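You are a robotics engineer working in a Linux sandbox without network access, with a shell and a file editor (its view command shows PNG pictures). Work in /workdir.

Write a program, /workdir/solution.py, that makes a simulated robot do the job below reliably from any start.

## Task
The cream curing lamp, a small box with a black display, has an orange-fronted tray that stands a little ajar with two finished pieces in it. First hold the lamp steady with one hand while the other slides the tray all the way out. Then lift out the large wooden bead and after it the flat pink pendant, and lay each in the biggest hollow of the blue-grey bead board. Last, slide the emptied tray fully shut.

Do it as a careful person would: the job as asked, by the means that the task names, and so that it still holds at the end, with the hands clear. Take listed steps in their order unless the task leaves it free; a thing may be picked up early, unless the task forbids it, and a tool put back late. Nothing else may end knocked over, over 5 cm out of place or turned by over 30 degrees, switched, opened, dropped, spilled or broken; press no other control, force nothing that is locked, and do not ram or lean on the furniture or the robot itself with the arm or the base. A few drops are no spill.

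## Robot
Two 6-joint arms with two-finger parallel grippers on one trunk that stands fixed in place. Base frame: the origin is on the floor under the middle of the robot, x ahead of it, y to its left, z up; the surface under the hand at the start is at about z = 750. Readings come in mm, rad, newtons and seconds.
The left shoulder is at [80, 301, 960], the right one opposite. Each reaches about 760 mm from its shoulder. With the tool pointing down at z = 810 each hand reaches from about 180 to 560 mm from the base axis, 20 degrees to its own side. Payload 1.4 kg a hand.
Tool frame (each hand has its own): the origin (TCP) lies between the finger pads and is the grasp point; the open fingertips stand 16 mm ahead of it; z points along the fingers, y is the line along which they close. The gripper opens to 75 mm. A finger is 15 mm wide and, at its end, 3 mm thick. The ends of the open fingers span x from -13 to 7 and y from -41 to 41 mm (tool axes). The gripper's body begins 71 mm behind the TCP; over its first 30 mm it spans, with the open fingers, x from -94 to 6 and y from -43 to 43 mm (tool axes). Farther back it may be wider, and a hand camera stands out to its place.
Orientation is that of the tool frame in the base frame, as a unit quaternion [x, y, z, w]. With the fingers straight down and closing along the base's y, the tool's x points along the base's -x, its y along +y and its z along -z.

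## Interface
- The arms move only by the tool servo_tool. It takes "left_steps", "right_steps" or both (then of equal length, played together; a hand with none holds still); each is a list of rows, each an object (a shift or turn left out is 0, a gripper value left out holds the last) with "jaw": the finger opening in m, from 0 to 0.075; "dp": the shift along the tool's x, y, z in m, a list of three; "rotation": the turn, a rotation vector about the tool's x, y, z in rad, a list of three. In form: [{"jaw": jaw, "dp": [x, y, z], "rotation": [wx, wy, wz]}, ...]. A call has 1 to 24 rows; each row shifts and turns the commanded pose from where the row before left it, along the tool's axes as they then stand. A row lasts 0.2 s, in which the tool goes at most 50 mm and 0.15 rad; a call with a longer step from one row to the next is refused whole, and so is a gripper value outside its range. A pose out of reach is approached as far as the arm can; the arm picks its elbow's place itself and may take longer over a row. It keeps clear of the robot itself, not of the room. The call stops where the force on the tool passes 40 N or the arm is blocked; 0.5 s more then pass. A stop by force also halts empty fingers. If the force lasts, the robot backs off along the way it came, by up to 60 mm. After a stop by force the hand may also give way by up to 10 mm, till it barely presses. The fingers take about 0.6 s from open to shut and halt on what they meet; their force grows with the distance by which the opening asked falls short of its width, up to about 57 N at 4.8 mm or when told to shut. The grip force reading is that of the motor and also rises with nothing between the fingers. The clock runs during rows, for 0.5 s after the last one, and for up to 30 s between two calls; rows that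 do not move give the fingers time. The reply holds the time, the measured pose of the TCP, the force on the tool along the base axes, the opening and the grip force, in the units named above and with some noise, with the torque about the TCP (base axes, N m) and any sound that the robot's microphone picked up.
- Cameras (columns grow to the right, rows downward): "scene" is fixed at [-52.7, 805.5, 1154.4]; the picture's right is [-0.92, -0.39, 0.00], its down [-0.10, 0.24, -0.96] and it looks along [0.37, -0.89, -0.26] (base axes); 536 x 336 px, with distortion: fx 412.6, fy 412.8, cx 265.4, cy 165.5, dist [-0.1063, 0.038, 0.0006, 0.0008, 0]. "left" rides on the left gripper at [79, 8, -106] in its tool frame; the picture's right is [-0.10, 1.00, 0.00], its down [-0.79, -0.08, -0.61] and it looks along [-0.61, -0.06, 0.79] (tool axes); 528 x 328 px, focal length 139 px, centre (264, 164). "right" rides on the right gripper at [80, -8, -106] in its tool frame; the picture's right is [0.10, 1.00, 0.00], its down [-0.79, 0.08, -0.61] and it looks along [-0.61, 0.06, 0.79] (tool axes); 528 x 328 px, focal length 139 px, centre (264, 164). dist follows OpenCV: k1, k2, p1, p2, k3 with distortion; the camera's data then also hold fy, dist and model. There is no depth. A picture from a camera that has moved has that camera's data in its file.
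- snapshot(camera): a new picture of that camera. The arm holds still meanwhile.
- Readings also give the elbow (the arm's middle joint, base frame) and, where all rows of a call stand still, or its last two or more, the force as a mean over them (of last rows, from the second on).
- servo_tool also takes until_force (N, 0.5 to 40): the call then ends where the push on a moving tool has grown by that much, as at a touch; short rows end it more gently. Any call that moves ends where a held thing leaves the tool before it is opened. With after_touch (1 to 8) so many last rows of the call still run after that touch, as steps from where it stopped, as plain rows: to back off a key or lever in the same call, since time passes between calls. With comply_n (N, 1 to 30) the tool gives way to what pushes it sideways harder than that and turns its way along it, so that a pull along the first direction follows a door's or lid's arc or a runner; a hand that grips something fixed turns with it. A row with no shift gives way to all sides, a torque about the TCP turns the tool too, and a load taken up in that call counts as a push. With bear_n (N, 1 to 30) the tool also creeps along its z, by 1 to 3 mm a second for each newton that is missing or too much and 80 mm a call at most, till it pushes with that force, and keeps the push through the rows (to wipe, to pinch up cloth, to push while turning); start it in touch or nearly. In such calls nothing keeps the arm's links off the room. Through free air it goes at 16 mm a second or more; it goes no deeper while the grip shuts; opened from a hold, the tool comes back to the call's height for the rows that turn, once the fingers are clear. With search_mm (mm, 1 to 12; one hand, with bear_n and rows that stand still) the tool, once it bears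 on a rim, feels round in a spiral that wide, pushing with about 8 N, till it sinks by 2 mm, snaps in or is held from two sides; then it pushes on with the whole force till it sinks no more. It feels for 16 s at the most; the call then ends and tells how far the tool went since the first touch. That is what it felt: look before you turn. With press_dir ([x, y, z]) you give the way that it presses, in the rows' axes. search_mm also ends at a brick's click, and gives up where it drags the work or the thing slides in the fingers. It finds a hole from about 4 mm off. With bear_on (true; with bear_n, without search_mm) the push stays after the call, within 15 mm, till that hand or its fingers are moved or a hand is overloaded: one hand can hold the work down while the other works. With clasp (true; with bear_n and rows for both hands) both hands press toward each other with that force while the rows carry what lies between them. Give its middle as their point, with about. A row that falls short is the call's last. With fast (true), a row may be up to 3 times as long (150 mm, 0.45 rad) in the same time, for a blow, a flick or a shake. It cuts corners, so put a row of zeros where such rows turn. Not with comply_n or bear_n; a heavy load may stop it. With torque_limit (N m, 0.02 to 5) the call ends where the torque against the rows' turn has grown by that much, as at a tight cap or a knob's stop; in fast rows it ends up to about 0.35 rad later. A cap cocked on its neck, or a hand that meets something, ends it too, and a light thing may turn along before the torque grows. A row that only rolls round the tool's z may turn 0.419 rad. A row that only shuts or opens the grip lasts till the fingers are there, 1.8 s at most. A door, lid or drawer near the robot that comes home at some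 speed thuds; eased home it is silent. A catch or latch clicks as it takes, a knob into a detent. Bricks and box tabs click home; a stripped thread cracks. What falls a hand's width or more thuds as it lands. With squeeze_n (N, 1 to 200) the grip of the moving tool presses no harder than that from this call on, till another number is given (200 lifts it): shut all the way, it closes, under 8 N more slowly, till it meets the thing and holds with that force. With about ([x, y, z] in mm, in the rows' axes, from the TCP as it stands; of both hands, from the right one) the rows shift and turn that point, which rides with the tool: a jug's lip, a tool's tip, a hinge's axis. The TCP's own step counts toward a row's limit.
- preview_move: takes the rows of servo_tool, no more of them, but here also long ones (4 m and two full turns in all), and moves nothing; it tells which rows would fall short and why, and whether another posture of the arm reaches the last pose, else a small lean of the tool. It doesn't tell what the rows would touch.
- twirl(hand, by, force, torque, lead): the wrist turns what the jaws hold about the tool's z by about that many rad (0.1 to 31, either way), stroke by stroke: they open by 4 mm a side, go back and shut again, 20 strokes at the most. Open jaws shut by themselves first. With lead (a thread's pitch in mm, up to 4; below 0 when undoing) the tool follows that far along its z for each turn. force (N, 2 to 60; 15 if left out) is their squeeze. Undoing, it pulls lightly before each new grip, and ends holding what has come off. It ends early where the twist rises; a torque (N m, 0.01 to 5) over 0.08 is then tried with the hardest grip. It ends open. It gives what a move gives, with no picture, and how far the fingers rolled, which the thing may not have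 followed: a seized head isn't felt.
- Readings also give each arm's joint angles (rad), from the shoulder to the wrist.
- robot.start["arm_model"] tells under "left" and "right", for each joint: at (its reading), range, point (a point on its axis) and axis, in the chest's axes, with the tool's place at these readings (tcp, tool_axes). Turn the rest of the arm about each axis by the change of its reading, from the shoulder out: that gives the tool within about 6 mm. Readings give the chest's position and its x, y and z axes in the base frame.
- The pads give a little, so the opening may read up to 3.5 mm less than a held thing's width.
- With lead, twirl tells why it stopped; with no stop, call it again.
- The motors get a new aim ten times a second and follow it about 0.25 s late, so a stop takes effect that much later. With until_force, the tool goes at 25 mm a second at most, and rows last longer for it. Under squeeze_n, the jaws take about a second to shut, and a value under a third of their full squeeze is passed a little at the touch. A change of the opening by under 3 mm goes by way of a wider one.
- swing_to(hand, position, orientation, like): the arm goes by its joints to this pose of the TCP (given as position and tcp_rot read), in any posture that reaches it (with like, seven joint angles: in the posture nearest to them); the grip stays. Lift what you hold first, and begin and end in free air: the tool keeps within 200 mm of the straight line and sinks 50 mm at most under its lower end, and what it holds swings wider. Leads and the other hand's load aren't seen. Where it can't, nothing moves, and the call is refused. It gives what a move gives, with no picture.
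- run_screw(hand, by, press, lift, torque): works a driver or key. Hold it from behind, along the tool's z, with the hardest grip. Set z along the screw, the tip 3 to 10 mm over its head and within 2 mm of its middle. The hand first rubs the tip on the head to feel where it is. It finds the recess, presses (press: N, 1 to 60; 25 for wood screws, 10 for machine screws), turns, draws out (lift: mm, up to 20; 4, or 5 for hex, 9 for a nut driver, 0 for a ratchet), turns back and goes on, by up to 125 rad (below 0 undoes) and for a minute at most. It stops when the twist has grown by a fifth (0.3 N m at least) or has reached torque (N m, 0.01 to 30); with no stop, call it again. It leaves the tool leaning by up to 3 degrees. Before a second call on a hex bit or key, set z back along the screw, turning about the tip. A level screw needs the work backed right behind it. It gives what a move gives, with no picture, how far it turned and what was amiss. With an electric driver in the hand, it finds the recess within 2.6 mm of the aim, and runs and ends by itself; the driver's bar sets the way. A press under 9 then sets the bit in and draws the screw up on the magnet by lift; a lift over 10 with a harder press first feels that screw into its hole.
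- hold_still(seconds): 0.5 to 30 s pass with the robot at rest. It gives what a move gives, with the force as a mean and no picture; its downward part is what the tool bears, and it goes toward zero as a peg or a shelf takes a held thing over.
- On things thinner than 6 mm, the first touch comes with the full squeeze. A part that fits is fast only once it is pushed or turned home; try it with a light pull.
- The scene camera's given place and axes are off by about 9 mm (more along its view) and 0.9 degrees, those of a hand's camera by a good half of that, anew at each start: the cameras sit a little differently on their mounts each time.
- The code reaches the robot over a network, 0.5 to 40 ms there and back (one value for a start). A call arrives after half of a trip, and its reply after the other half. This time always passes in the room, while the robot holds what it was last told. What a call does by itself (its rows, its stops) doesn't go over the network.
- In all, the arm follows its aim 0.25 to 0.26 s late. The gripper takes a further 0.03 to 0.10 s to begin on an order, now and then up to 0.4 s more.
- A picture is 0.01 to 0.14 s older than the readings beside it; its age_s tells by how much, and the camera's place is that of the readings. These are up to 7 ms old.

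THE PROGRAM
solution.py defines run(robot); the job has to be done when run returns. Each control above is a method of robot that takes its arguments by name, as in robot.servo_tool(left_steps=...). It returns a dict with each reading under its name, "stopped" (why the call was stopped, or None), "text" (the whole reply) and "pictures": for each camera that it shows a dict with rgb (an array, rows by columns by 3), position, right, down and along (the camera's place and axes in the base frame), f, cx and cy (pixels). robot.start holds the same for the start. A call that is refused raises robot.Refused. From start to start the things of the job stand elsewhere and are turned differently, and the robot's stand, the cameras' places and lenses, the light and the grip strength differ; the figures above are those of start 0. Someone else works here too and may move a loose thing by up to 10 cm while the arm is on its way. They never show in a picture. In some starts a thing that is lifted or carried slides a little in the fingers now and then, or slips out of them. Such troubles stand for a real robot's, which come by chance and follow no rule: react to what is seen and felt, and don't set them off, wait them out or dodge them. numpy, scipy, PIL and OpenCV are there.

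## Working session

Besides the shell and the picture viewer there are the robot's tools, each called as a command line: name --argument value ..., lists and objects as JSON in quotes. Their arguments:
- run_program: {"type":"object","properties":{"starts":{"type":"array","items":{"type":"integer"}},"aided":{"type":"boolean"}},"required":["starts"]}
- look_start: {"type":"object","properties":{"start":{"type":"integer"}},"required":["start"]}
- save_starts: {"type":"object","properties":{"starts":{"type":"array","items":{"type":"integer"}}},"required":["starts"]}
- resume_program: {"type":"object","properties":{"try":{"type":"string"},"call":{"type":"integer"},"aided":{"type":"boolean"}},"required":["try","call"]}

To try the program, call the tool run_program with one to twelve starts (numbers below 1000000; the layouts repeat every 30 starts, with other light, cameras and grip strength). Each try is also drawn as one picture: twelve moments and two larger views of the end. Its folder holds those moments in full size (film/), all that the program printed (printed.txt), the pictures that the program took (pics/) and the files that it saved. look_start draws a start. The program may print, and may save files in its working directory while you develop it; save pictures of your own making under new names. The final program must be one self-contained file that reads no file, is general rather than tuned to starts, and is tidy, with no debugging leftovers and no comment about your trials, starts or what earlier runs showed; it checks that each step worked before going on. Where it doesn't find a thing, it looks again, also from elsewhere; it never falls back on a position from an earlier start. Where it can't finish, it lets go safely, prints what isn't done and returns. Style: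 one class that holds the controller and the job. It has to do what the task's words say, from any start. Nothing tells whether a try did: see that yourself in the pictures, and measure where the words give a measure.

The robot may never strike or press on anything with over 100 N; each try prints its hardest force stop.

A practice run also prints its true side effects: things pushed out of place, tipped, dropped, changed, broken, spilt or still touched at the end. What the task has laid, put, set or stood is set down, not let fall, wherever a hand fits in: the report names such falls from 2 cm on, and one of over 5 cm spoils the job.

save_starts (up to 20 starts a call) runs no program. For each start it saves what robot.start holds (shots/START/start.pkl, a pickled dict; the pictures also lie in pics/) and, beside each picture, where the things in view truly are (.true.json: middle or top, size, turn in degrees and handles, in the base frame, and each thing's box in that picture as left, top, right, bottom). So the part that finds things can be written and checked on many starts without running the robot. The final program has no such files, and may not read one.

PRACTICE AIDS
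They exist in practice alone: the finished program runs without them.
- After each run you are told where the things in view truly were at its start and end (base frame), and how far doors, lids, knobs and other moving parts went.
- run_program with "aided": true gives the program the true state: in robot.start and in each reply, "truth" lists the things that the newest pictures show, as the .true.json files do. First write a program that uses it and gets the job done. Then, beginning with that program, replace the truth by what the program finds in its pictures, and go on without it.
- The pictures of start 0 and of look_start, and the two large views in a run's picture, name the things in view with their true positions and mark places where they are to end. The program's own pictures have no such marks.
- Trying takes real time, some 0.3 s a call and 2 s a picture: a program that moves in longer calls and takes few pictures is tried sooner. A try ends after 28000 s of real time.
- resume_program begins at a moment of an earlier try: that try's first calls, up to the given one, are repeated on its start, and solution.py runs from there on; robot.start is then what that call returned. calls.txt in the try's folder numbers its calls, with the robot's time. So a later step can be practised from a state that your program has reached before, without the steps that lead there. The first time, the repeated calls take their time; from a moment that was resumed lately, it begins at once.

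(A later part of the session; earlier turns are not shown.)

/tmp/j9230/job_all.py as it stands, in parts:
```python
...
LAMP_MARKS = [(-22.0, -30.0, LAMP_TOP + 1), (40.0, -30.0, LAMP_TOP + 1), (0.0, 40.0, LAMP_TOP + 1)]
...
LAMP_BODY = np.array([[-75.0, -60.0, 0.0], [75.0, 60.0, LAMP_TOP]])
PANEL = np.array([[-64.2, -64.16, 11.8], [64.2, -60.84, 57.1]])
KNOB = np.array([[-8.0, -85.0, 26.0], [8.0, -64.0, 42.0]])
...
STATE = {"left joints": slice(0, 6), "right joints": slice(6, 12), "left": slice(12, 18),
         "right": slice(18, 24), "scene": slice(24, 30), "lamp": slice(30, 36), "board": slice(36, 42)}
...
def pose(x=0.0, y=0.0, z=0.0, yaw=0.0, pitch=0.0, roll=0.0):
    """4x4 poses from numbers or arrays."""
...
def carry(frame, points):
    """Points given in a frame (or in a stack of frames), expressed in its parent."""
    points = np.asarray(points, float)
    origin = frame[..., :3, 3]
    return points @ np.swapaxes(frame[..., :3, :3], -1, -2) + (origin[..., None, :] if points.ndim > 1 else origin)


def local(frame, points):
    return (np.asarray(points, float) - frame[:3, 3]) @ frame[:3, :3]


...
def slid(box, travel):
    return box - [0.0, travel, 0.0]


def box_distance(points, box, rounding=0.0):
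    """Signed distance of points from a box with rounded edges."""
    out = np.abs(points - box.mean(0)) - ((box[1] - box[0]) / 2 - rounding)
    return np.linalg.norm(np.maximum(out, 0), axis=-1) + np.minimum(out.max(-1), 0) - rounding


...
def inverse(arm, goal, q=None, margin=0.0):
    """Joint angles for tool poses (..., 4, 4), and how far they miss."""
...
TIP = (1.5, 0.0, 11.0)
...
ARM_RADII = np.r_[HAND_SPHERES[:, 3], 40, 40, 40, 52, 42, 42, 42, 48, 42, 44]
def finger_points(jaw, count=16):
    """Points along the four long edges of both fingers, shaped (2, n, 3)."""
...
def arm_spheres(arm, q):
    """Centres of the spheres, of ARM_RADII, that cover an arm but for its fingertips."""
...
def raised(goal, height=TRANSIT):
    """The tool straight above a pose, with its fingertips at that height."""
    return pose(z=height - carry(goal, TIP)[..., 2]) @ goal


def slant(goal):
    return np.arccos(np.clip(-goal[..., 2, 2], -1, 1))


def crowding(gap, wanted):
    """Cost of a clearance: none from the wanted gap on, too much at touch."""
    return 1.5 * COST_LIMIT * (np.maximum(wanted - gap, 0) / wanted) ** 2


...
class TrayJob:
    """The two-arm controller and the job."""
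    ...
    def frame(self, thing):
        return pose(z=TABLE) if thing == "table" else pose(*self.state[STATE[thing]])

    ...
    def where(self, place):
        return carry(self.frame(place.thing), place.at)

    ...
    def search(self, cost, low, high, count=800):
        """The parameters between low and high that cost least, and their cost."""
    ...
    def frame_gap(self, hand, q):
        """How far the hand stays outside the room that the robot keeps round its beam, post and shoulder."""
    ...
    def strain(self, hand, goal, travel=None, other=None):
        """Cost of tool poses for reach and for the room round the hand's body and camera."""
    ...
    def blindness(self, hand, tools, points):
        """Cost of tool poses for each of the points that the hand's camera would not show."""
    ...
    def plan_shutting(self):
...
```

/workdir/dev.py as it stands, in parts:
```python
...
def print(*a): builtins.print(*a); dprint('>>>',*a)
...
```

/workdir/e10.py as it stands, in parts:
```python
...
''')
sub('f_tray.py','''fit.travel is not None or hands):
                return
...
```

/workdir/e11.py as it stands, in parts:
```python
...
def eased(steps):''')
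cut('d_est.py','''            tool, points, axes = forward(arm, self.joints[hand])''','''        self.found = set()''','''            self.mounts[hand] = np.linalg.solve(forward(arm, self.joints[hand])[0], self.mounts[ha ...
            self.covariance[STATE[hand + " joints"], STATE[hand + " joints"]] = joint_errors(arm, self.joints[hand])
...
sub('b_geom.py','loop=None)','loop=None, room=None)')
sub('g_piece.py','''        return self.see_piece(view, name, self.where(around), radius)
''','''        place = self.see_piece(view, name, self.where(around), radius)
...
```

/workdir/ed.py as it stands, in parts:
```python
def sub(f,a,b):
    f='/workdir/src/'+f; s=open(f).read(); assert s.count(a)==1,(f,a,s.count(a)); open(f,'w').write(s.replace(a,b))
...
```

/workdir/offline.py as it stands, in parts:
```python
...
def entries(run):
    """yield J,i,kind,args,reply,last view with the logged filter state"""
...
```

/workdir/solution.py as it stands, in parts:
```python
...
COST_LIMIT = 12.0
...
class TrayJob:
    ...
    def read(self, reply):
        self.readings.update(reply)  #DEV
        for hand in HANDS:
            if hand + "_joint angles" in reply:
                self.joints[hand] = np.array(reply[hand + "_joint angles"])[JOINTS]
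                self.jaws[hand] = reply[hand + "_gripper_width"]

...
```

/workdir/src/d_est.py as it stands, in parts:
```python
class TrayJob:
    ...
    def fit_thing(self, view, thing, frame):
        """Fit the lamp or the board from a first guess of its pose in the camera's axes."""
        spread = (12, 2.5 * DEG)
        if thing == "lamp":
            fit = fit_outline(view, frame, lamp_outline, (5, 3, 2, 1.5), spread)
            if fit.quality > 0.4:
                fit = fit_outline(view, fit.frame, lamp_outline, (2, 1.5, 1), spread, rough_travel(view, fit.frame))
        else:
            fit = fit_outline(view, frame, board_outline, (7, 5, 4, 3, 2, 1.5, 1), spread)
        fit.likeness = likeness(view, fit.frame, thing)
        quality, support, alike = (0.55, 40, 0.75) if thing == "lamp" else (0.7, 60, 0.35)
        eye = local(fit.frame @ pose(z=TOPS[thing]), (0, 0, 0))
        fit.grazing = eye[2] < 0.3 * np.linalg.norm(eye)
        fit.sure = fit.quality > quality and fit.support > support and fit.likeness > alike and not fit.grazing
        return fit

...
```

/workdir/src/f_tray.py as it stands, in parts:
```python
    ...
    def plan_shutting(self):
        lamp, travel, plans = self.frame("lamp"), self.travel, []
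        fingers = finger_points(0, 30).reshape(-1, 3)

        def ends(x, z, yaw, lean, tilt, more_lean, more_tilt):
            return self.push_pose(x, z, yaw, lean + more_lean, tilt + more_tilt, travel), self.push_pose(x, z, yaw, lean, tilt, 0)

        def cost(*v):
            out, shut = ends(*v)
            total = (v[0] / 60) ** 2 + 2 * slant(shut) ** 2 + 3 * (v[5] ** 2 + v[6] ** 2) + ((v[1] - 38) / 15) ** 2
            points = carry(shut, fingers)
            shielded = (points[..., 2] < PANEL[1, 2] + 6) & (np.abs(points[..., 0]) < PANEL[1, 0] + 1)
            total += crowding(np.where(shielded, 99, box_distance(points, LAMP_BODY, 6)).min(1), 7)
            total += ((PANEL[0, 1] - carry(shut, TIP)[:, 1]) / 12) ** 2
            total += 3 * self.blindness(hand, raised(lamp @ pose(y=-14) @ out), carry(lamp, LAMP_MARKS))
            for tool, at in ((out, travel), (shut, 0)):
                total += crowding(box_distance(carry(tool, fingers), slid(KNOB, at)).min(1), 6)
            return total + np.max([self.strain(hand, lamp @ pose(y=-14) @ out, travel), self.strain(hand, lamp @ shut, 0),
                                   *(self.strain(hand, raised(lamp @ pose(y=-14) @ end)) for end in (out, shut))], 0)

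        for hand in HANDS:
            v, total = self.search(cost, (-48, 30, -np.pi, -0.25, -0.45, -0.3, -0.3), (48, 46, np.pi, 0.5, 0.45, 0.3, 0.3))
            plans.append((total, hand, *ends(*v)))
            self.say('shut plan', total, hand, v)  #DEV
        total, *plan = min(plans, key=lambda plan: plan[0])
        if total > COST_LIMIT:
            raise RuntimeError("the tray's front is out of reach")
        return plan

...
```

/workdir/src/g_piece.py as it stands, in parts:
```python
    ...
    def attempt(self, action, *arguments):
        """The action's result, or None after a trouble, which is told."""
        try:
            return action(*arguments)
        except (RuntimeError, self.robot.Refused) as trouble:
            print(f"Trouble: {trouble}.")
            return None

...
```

```bash
cd /workdir && cat ed.py && python3 - <<'EOF'
from ed import sub
sub('d_est.py','(0.55, 40, 0.75) if thing == "lamp" else (0.7, 60, 0.35)','(0.55, 40, 0.75) if thing == "lamp" else (0.55, 52, 0.36)')
EOF
grep -H "shut plan" runs/035*/dev.txt runs/033*/dev.txt | cut -c1-150; tail -32 runs/035_start151/dev.txt | cut -c1-220
```

```text
def sub(f,a,b):
    f='/workdir/src/'+f; s=open(f).read(); assert s.count(a)==1,(f,a,s.count(a)); open(f,'w').write(s.replace(a,b))
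def cut(f,a,b,new):
    f='/workdir/src/'+f; s=open(f).read(); i=s.index(a); j=s.index(b,i) if b else len(s); open(f,'w').write(s[:i]+new+s[j:])
runs/035_start151/dev.txt:[292 t394] shut plan 12.7 left [44.8 37.8  3.   0.5 -0.1  0.3  0.3]
runs/035_start151/dev.txt:[292 t394] shut plan 25.4 right [-48.   36.8   0.1   0.5  -0.1   0.2  -0.2]
runs/035_start151/dev.txt:[296 t399] shut plan 10.3 left [48.  41.2 -1.5  0.  -0.5  0.3 -0.2]
runs/035_start151/dev.txt:[296 t399] shut plan 16.6 right [-40.   30.   -1.7   0.2   0.4   0.3   0.3]
runs/035_start153/dev.txt:[250 t301] shut plan 0.4 left [-21.4  38.2  -3.1  -0.1  -0.3   0.   -0.1]
runs/035_start153/dev.txt:[250 t301] shut plan 101.0 right [48.  43.9 -1.4  0.2 -0.5  0.3 -0.3]
runs/035_start154/dev.txt:[157 t180] shut plan 0.4 left [-24.5  40.3  -3.1   0.   -0.3  -0.   -0. ]
runs/035_start154/dev.txt:[157 t180] shut plan 1.7 right [32.7 36.5  3.1 -0.1 -0.4  0.1  0.1]
runs/035_start156/dev.txt:[183 t203] shut plan 0.6 left [-25.9  36.3  -0.3   0.1   0.3   0.1   0. ]
runs/035_start156/dev.txt:[183 t203] shut plan 0.5 right [24.2 39.1 -0.2 -0.   0.3 -0.  -0.1]
runs/035_start157/dev.txt:[355 t463] shut plan 0.4 left [-20.3  37.6  -3.1  -0.1  -0.3  -0.   -0. ]
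runs/035_start157/dev.txt:[355 t463] shut plan 1.9 right [48.  44.6 -2.8  0.4 -0.5  0.1  0. ]
runs/035_start158/dev.txt:[201 t237] shut plan 0.6 left [-28.5  37.8  -2.9  -0.   -0.3   0.    0.1]
runs/035_start158/dev.txt:[201 t237] shut plan 0.7 right [-21.4  43.9  -0.3   0.    0.3   0.1   0.1]
runs/035_start159/dev.txt:[177 t186] shut plan 0.8 left [34.6 36.8 -2.6 -0.2 -0.2  0.   0.1]
runs/035_start159/dev.txt:[177 t186] shut plan 0.5 right [23.8 37.7 -0.  -0.1  0.3 -0.   0.1]
runs/035_start162/dev.txt:[332 t420] shut plan 0.5 left [-23.3  38.8   3.1   0.1  -0.3   0.    0.1]
runs/035_start162/dev.txt:[332 t420] shut plan 34.1 right [47.7 42.2 -2.1  0.5 -0.4  0.3 -0.2]
runs/035_start165/dev.txt:[223 t264] shut plan 0.4 left [-20.9  40.6  -3.1  -0.1  -0.3   0.    0. ]
runs/035_start165/dev.txt:[223 t264] shut plan 14.7 right [23.6 46.  -1.5  0.1 -0.2  0.3 -0.2]
runs/035_start168/dev.txt:[190 t248] shut plan 0.6 left [-21.7  42.4  -0.3   0.1   0.3  -0.1  -0.1]
runs/035_start168/dev.txt:[190 t248] shut plan 0.6 right [24.9 40.7 -3.1  0.2 -0.3  0.   0. ]
runs/035_start173/dev.txt:[186 t217] shut plan 0.7 left [-30.3  42.8   3.1   0.2  -0.3   0.1   0.1]
runs/035_start173/dev.txt:[186 t217] shut plan 2.5 right [34.1 41.  -3.  -0.2 -0.3  0.   0.3]
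runs/035_start177/dev.txt:[179 t227] shut plan 0.5 left [-21.2  41.7  -3.1   0.1  -0.3   0.1   0. ]
runs/035_start177/dev.txt:[179 t227] shut plan 8.9 right [43.6 34.3  0.1 -0.2  0.2 -0.1 -0.3]
runs/033_start14/dev.txt:[218 t284] shut plan 0.7 left [-28.7  40.4  -0.3  -0.    0.3  -0.1  -0.1]
runs/033_start14/dev.txt:[218 t284] shut plan 0.5 right [26.2 37.7 -3.1  0.1 -0.3  0.1 -0.1]
runs/033_start16/dev.txt:[218 t311] shut plan 0.6 left [-25.   37.7   3.1  -0.2  -0.3  -0.1   0.1]
runs/033_start16/dev.txt:[218 t311] shut plan 0.8 right [26.7 38.  -3.1  0.3 -0.3  0.1  0.1]
runs/033_start17/dev.txt:[186 t256] shut plan 0.4 left [-23.4  36.9  -3.1   0.   -0.3   0.1  -0. ]
runs/033_start17/dev.txt:[186 t256] shut plan 11.7 right [-44.3  32.5   2.9  -0.2  -0.1  -0.1   0.3]
runs/033_start2/dev.txt:[170 t208] shut plan 0.5 left [-20.9  40.9  -3.1  -0.   -0.3  -0.1   0. ]
runs/033_start2/dev.txt:[170 t208] shut plan 8.2 right [-38.9  45.2  -2.1   0.1  -0.3   0.2  -0.2]
runs/033_start21/dev.txt:[207 t233] shut plan 4.2 left [-19.   42.1  -1.7  -0.2   0.4   0.2   0.2]
runs/033_start21/dev.txt:[207 t233] shut plan 0.5 right [21.4 36.1 -0.3 -0.1  0.3  0.   0. ]
runs/033_start27/dev.txt:[173 t221] shut plan 0.5 left [-21.2  41.7  -3.1   0.1  -0.3   0.1   0. ]
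runs/033_start27/dev.txt:[173 t221] shut plan 9.7 right [41.4 35.7  0.1  0.   0.1 -0.2 -0.3]
[258 t352] see left board OK 0.83/82/0.50/d5
[262 t357] see left board OK 0.81/74/0.49/d1
[263 t357] piece left bead big hollow [-24.7  44.    4. ] loop None err [12.1 -3.7 -6.6] 1 ['0.37 -0.10 1.15 0.97 0.00 0.17 0.19', '0.29 -0.10 0.51 0.91 0.00 0.14 0.18', '0.00 -0.10 0.89 0.25 0.00 0.07 0.34']
[269 t364] lower left miss(lamp axes) [ 0.9 -0.4 -2.7] F [2.3 2.9 2.5] slant 28.6 w 25.9
[271 t365] lower left miss(lamp axes) [ 0.5  1.8 -1.5] F [5.3 5.6 2.1] slant 28.6 w 25.9
[273 t366] lower left miss(lamp axes) [ 1.1  0.3 -0.9] F [-0.8 -0.3  1.9] slant 28.6 w 25.9
[275 t367] lay left miss(lamp axes) [ 1.2  1.2 -2.2] F [-6.9 -6.1  0.9] slant 28.6 w 25.9
[283 t381] see left lamp OK 0.91/76/0.90/d6 trav None 95.0
[284 t381] see left board -- 0.69/58/0.55/d4
[285 t381] piece left bead big hollow [-22.8  45.2   4. ] loop None err [11.1 -2.3 -6.5] 1 ['0.40 -0.10 1.14 1.00 0.00 0.19 0.37', '-0.10 -0.09 1.56 0.66 0.00 0.23 0.01', '0.05 -0.10 0.36 0.91 0.00 0.11 0.30']
[286 t381] piece left pendant big hollow [19.  43.1  4. ] loop 80.0 err [14.3 -2.4 -1.7] 1 ['0.31 -0.10 1.15 1.00 0.03 0.23 0.01']
[291 t394] see left lamp OK 0.91/80/0.93/d8 trav 96.1 95.0
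[292 t394] shut plan 12.7 left [44.8 37.8  3.   0.5 -0.1  0.3  0.3]
[292 t394] shut plan 25.4 right [-48.   36.8   0.1   0.5  -0.1   0.2  -0.2]
>>> Trouble: the tray's front is out of reach.
[295 t399] see left lamp OK 0.97/83/0.94/d2 trav 95.6 95.0
[296 t399] shut plan 10.3 left [48.  41.2 -1.5  0.  -0.5  0.3 -0.2]
[296 t399] shut plan 16.6 right [-40.   30.   -1.7   0.2   0.4   0.3   0.3]
[299 t407] see left lamp -- 0.00/0/0.00/d0 trav None 95.0
[301 t407] see scene lamp OK 0.89/79/0.91/d4 trav 95.6 95.0
[305 t416] front left miss(lamp axes) [-0.4  0.2  2.7] F [-1.1 -0.5  0.8] slant 40.6 w 0.0
[309 t425] leaned left miss(lamp axes) [ 0.2  0.1 -1. ] F [ 1.2 -6.5 -1.7] slant 25.9 w 0.0
[315 t435] see left lamp OK 0.93/81/0.94/d3 trav -0.1 -0.0
[320 t448] see right lamp -- 0.75/3/0.00/d1 trav None -0.0
[321 t448] see right board OK 0.74/74/0.54/d3
[322 t448] piece right pendant big hollow [19.8 42.2  4. ] loop 80.0 err [16.   0.  -1.6] 1 ['0.29 -0.10 1.20 1.00 0.03 0.22 0.01']
[323 t448] piece right bead big hollow [-21.4  44.8   4. ] loop None err [12.5  0.6 -6.5] 1 ['0.45 -0.10 1.18 1.00 0.00 0.18 0.34', '0.24 -0.10 0.46 1.00 0.00 0.11 0.21', '-0.10 -0.10 1.55 0.56 0.00 0.22 0.01']
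[327 t452] see right lamp -- 1.00/1/0.00/d1 trav None -0.0
[328 t452] see right board -- 0.66/64/0.53/d3
[329 t452] piece right bead big hollow [-23.4  44.1   4. ] loop None err [12.8 -1.5 -6.5] 1 ['0.44 -0.10 1.18 1.00 0.00 0.20 0.26', '0.25 -0.10 0.50 0.94 0.00 0.13 0.17']
[330 t452] piece right pendant big hollow [18.3 41.4  4. ] loop 80.0 err [16.6 -1.7 -1.6] 1 ['0.30 -0.10 1.20 1.00 0.02 0.23 0.01']
>>> The job is done.
```

```bash
cd /workdir && cat > t57.py <<'EOF'
from offline import *
for J,i,n,k,r,last in entries(sys.argv[1]):
    if i==int(sys.argv[2]): break
J.say=lambda *a: print(*[round(float(x),1) if isinstance(x,float) else x for x in a])
print(J.state[STATE['lamp']],J.travel,J.margin)
for count in (800,800,800,3000,3000,3000):
    s=J.search
    J.search=lambda c,l,h,n=800,count=count: TrayJob.search(J,c,l,h,count)
    t=time.time()
    try: hand,out,shut=J.plan_shutting()
    except RuntimeError as e: print(e); continue
    print(count,time.time()-t)
lamp=J.frame('lamp')
for g in (lamp@pose(y=-14)@out,lamp@shut,raised(lamp@pose(y=-14)@out),raised(lamp@pose(y=-14)@shut)):
    q,short=inverse(J.arms[hand],g,margin=0.09); print(g[:3,3],q*1.0,short,J.frame_gap(hand,q),J.strain(hand,g[None]))
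print(J.blindness(hand, raised(lamp @ pose(y=-14) @ out), carry(lamp, LAMP_MARKS)))
EOF
python3 t57.py 035_start151 296
```

```text
[418.5 104.7 750.8   1.5   0.    0. ] 96.09159829614026 18.0
shut plan 11.3 left [22.4 45.3  3.1  0.5 -0.1  0.2  0.3]
shut plan 18.5 right [-46.9  37.5  -1.8   0.1   0.5   0.3   0.3]
800 0.7535660266876221
shut plan 11.5 left [47.1 39.4 -1.6  0.1 -0.4  0.3 -0.1]
shut plan 32.0 right [-47.9  39.   -1.5   0.3   0.4   0.3   0.1]
800 0.7500884532928467
shut plan 10.3 left [48.  32.6 -1.3 -0.1 -0.4  0.3 -0.3]
shut plan 26.9 right [-48.   46.   -1.4   0.3   0.5   0.3   0.1]
800 0.7643880844116211
shut plan 11.4 left [42.7 45.9 -1.5  0.  -0.4  0.3 -0.2]
shut plan 14.4 right [-48.   34.   -2.2  -0.2   0.5   0.3   0.3]
3000 1.7374708652496338
shut plan 11.6 left [35.5 40.2  0.1 -0.2  0.   0.1 -0.2]
shut plan 14.8 right [-46.1  31.1  -1.8   0.1   0.5   0.3   0.3]
3000 1.7319204807281494
shut plan 10.6 left [48.  32.6 -1.3 -0.1 -0.4  0.3 -0.3]
shut plan 30.0 right [-26.4  44.7  -1.5   0.3   0.5   0.3   0.2]
3000 1.6438283920288086
[607.7 154.7 789.6] [0.1 1.2 0.8 0.7 1.  0.4] 2.6133579519247457e-13 306.4490204004317 [0.3]
[493.5 155.9 792.2] [0.1 1.  1.2 0.9 1.1 0.4] 1.82083076507829e-13 233.1534091750105 [0.]
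[607.7 154.7 866.8] [0.1 1.2 0.6 1.  1.  0.4] 4.710842727840609e-10 318.21170192693944 [0.9]
[507.5 155.6 867.8] [0.1 1.  0.9 1.2 1.1 0.4] 1.1372793960643735e-13 271.47590578389173 [0.]
1.0
```

```bash
cd /workdir && cat >> t57.py <<'EOF'
fingers = finger_points(0, 30).reshape(-1, 3)
points=carry(shut,fingers)
shielded = (points[..., 2] < PANEL[1, 2] + 6) & (np.abs(points[..., 0]) < PANEL[1, 0] + 1)
np.set_printoptions(precision=2)
print('slant',2*slant(shut)**2,'body',crowding(np.where(shielded, 99, box_distance(points, LAMP_BODY, 6)).min(), 7),'tip',((PANEL[0, 1] - carry(shut, TIP)[1]) / 12) ** 2)
print('knob',[crowding(box_distance(carry(tool, fingers), slid(KNOB, at)).min(), 6) for tool, at in ((out, J.travel), (shut, 0))])
print(J.strain(hand, (lamp @ pose(y=-14) @ out)[None], J.travel), J.strain(hand, (lamp @ shut)[None], 0))
q=inverse(J.arms[hand],lamp@shut)[0]; sp=arm_spheres(J.arms[hand],q); print((box_distance(local(lamp,sp),LAMP_BODY,6)-ARM_RADII))
EOF
python3 t57.py 035_start151 296 | tail -12
```

```text
shut plan 10.6 left [48.  32.6 -1.3 -0.1 -0.4  0.3 -0.3]
shut plan 30.0 right [-26.4  44.7  -1.5   0.3   0.5   0.3   0.2]
3000 1.6907062530517578
[607.7 154.7 789.6] [0.1 1.2 0.8 0.7 1.  0.4] 2.6133579519247457e-13 306.4490204004317 [0.3]
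[493.5 155.9 792.2] [0.1 1.  1.2 0.9 1.1 0.4] 1.82083076507829e-13 233.1534091750105 [0.]
[607.7 154.7 866.8] [0.1 1.2 0.6 1.  1.  0.4] 4.710842727840609e-10 318.21170192693944 [0.9]
[507.5 155.6 867.8] [0.1 1.  0.9 1.2 1.1 0.4] 1.1372793960643735e-13 271.47590578389173 [0.]
1.0
slant 0.36438235702111366 body 4.7345175293094215 tip 0.3990441142608001
knob [np.float64(0.0), np.float64(0.0)]
[0.31] [0.05]
[ 74.94  67.69  70.61  52.29  42.88  46.75  33.38  21.46  26.81  60.49  89.96  78.91  78.9   79.6   57.08 264.2  246.01 242.15 241.17 220.24 197.48 175.05 154.18  97.25 121.89]
```

```bash
cd /workdir && grep -l Traceback runs/*/dev.txt | tail; python3 - <<'EOF'
from ed import sub
sub('f_tray.py','''        if total > COST_LIMIT:
            raise RuntimeError("the tray's front is out of reach")''','''        if total > 1.5 * COST_LIMIT:
            raise RuntimeError("the tray's front is out of reach")''')
sub('g_piece.py','except (RuntimeError, self.robot.Refused) as trouble:','except (RuntimeError, ValueError, self.robot.Refused) as trouble:')
EOF
cat > final.sh <<'EOF'
cat src/[a-z]_*.py | grep -v '#DEV$' | python3 -c "
import sys,re
s=sys.stdin.read()
s=re.sub(r'\n\n\n+(    [#d])',r'\n\n\1',s)
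s=re.sub(r'\n\n\n\n+','\n\n\n',s)
sys.stdout.write(s)" > solution.py
python3 -m py_compile solution.py && wc -l solution.py
EOF
sh final.sh; grep -n "DEV\|note\|say(\|open(" solution.py; python3 -m pyflakes solution.py 2>&1 | head; awk 'length>130' solution.py | wc -l;  awk 'length>120' solution.py | wc -l
python3 - <<'EOF'
import ast,collections
s=open('/workdir/solution.py').read(); t=ast.parse(s)
names=collections.Counter(n.id for n in ast.walk(t) if isinstance(n,ast.Name) and isinstance(n.ctx,ast.Load))
attrs=collections.Counter(n.attr for n in ast.walk(t) if isinstance(n,ast.Attribute) and isinstance(n.ctx,ast.Load))
for n in t.body:
    if isinstance(n,ast.FunctionDef) and not names[n.name]: print('unused fn',n.name)
    if isinstance(n,ast.Assign):
        for x in n.targets:
            if isinstance(x,ast.Name) and not names[x.id]: print('unused const',x.id)
    if isinstance(n,ast.ClassDef):
        for m in n.body:
            if isinstance(m,ast.FunctionDef) and not attrs[m.name]: print('unused method',m.name)
for n in ast.walk(t):
    if isinstance(n,ast.Attribute) and isinstance(n.ctx,ast.Store) and not attrs[n.attr]: print('unused attr',n.attr)
    if isinstance(n,ast.keyword) and n.arg and False: pass
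    if isinstance(n,ast.FunctionDef):
        st={x.id for x in ast.walk(n) if isinstance(x,ast.Name) and isinstance(x.ctx,ast.Store)}|{a.arg for a in n.args.args}
        ld={x.id for x in ast.walk(n) if isinstance(x,ast.Name) and isinstance(x.ctx,ast.Load)}
        u=st-ld-{'_','self'}
        if u: print(n.name,u)
EOF
```

```text
1616 solution.py
1522:        """If the fingers have shut on nothing, note that the piece has fallen from where the hand is."""
python3.13: No module named pyflakes
3
27
unused method __init__
unused fn run
lamp_outline {'eye'}
board_outline {'fine'}
```

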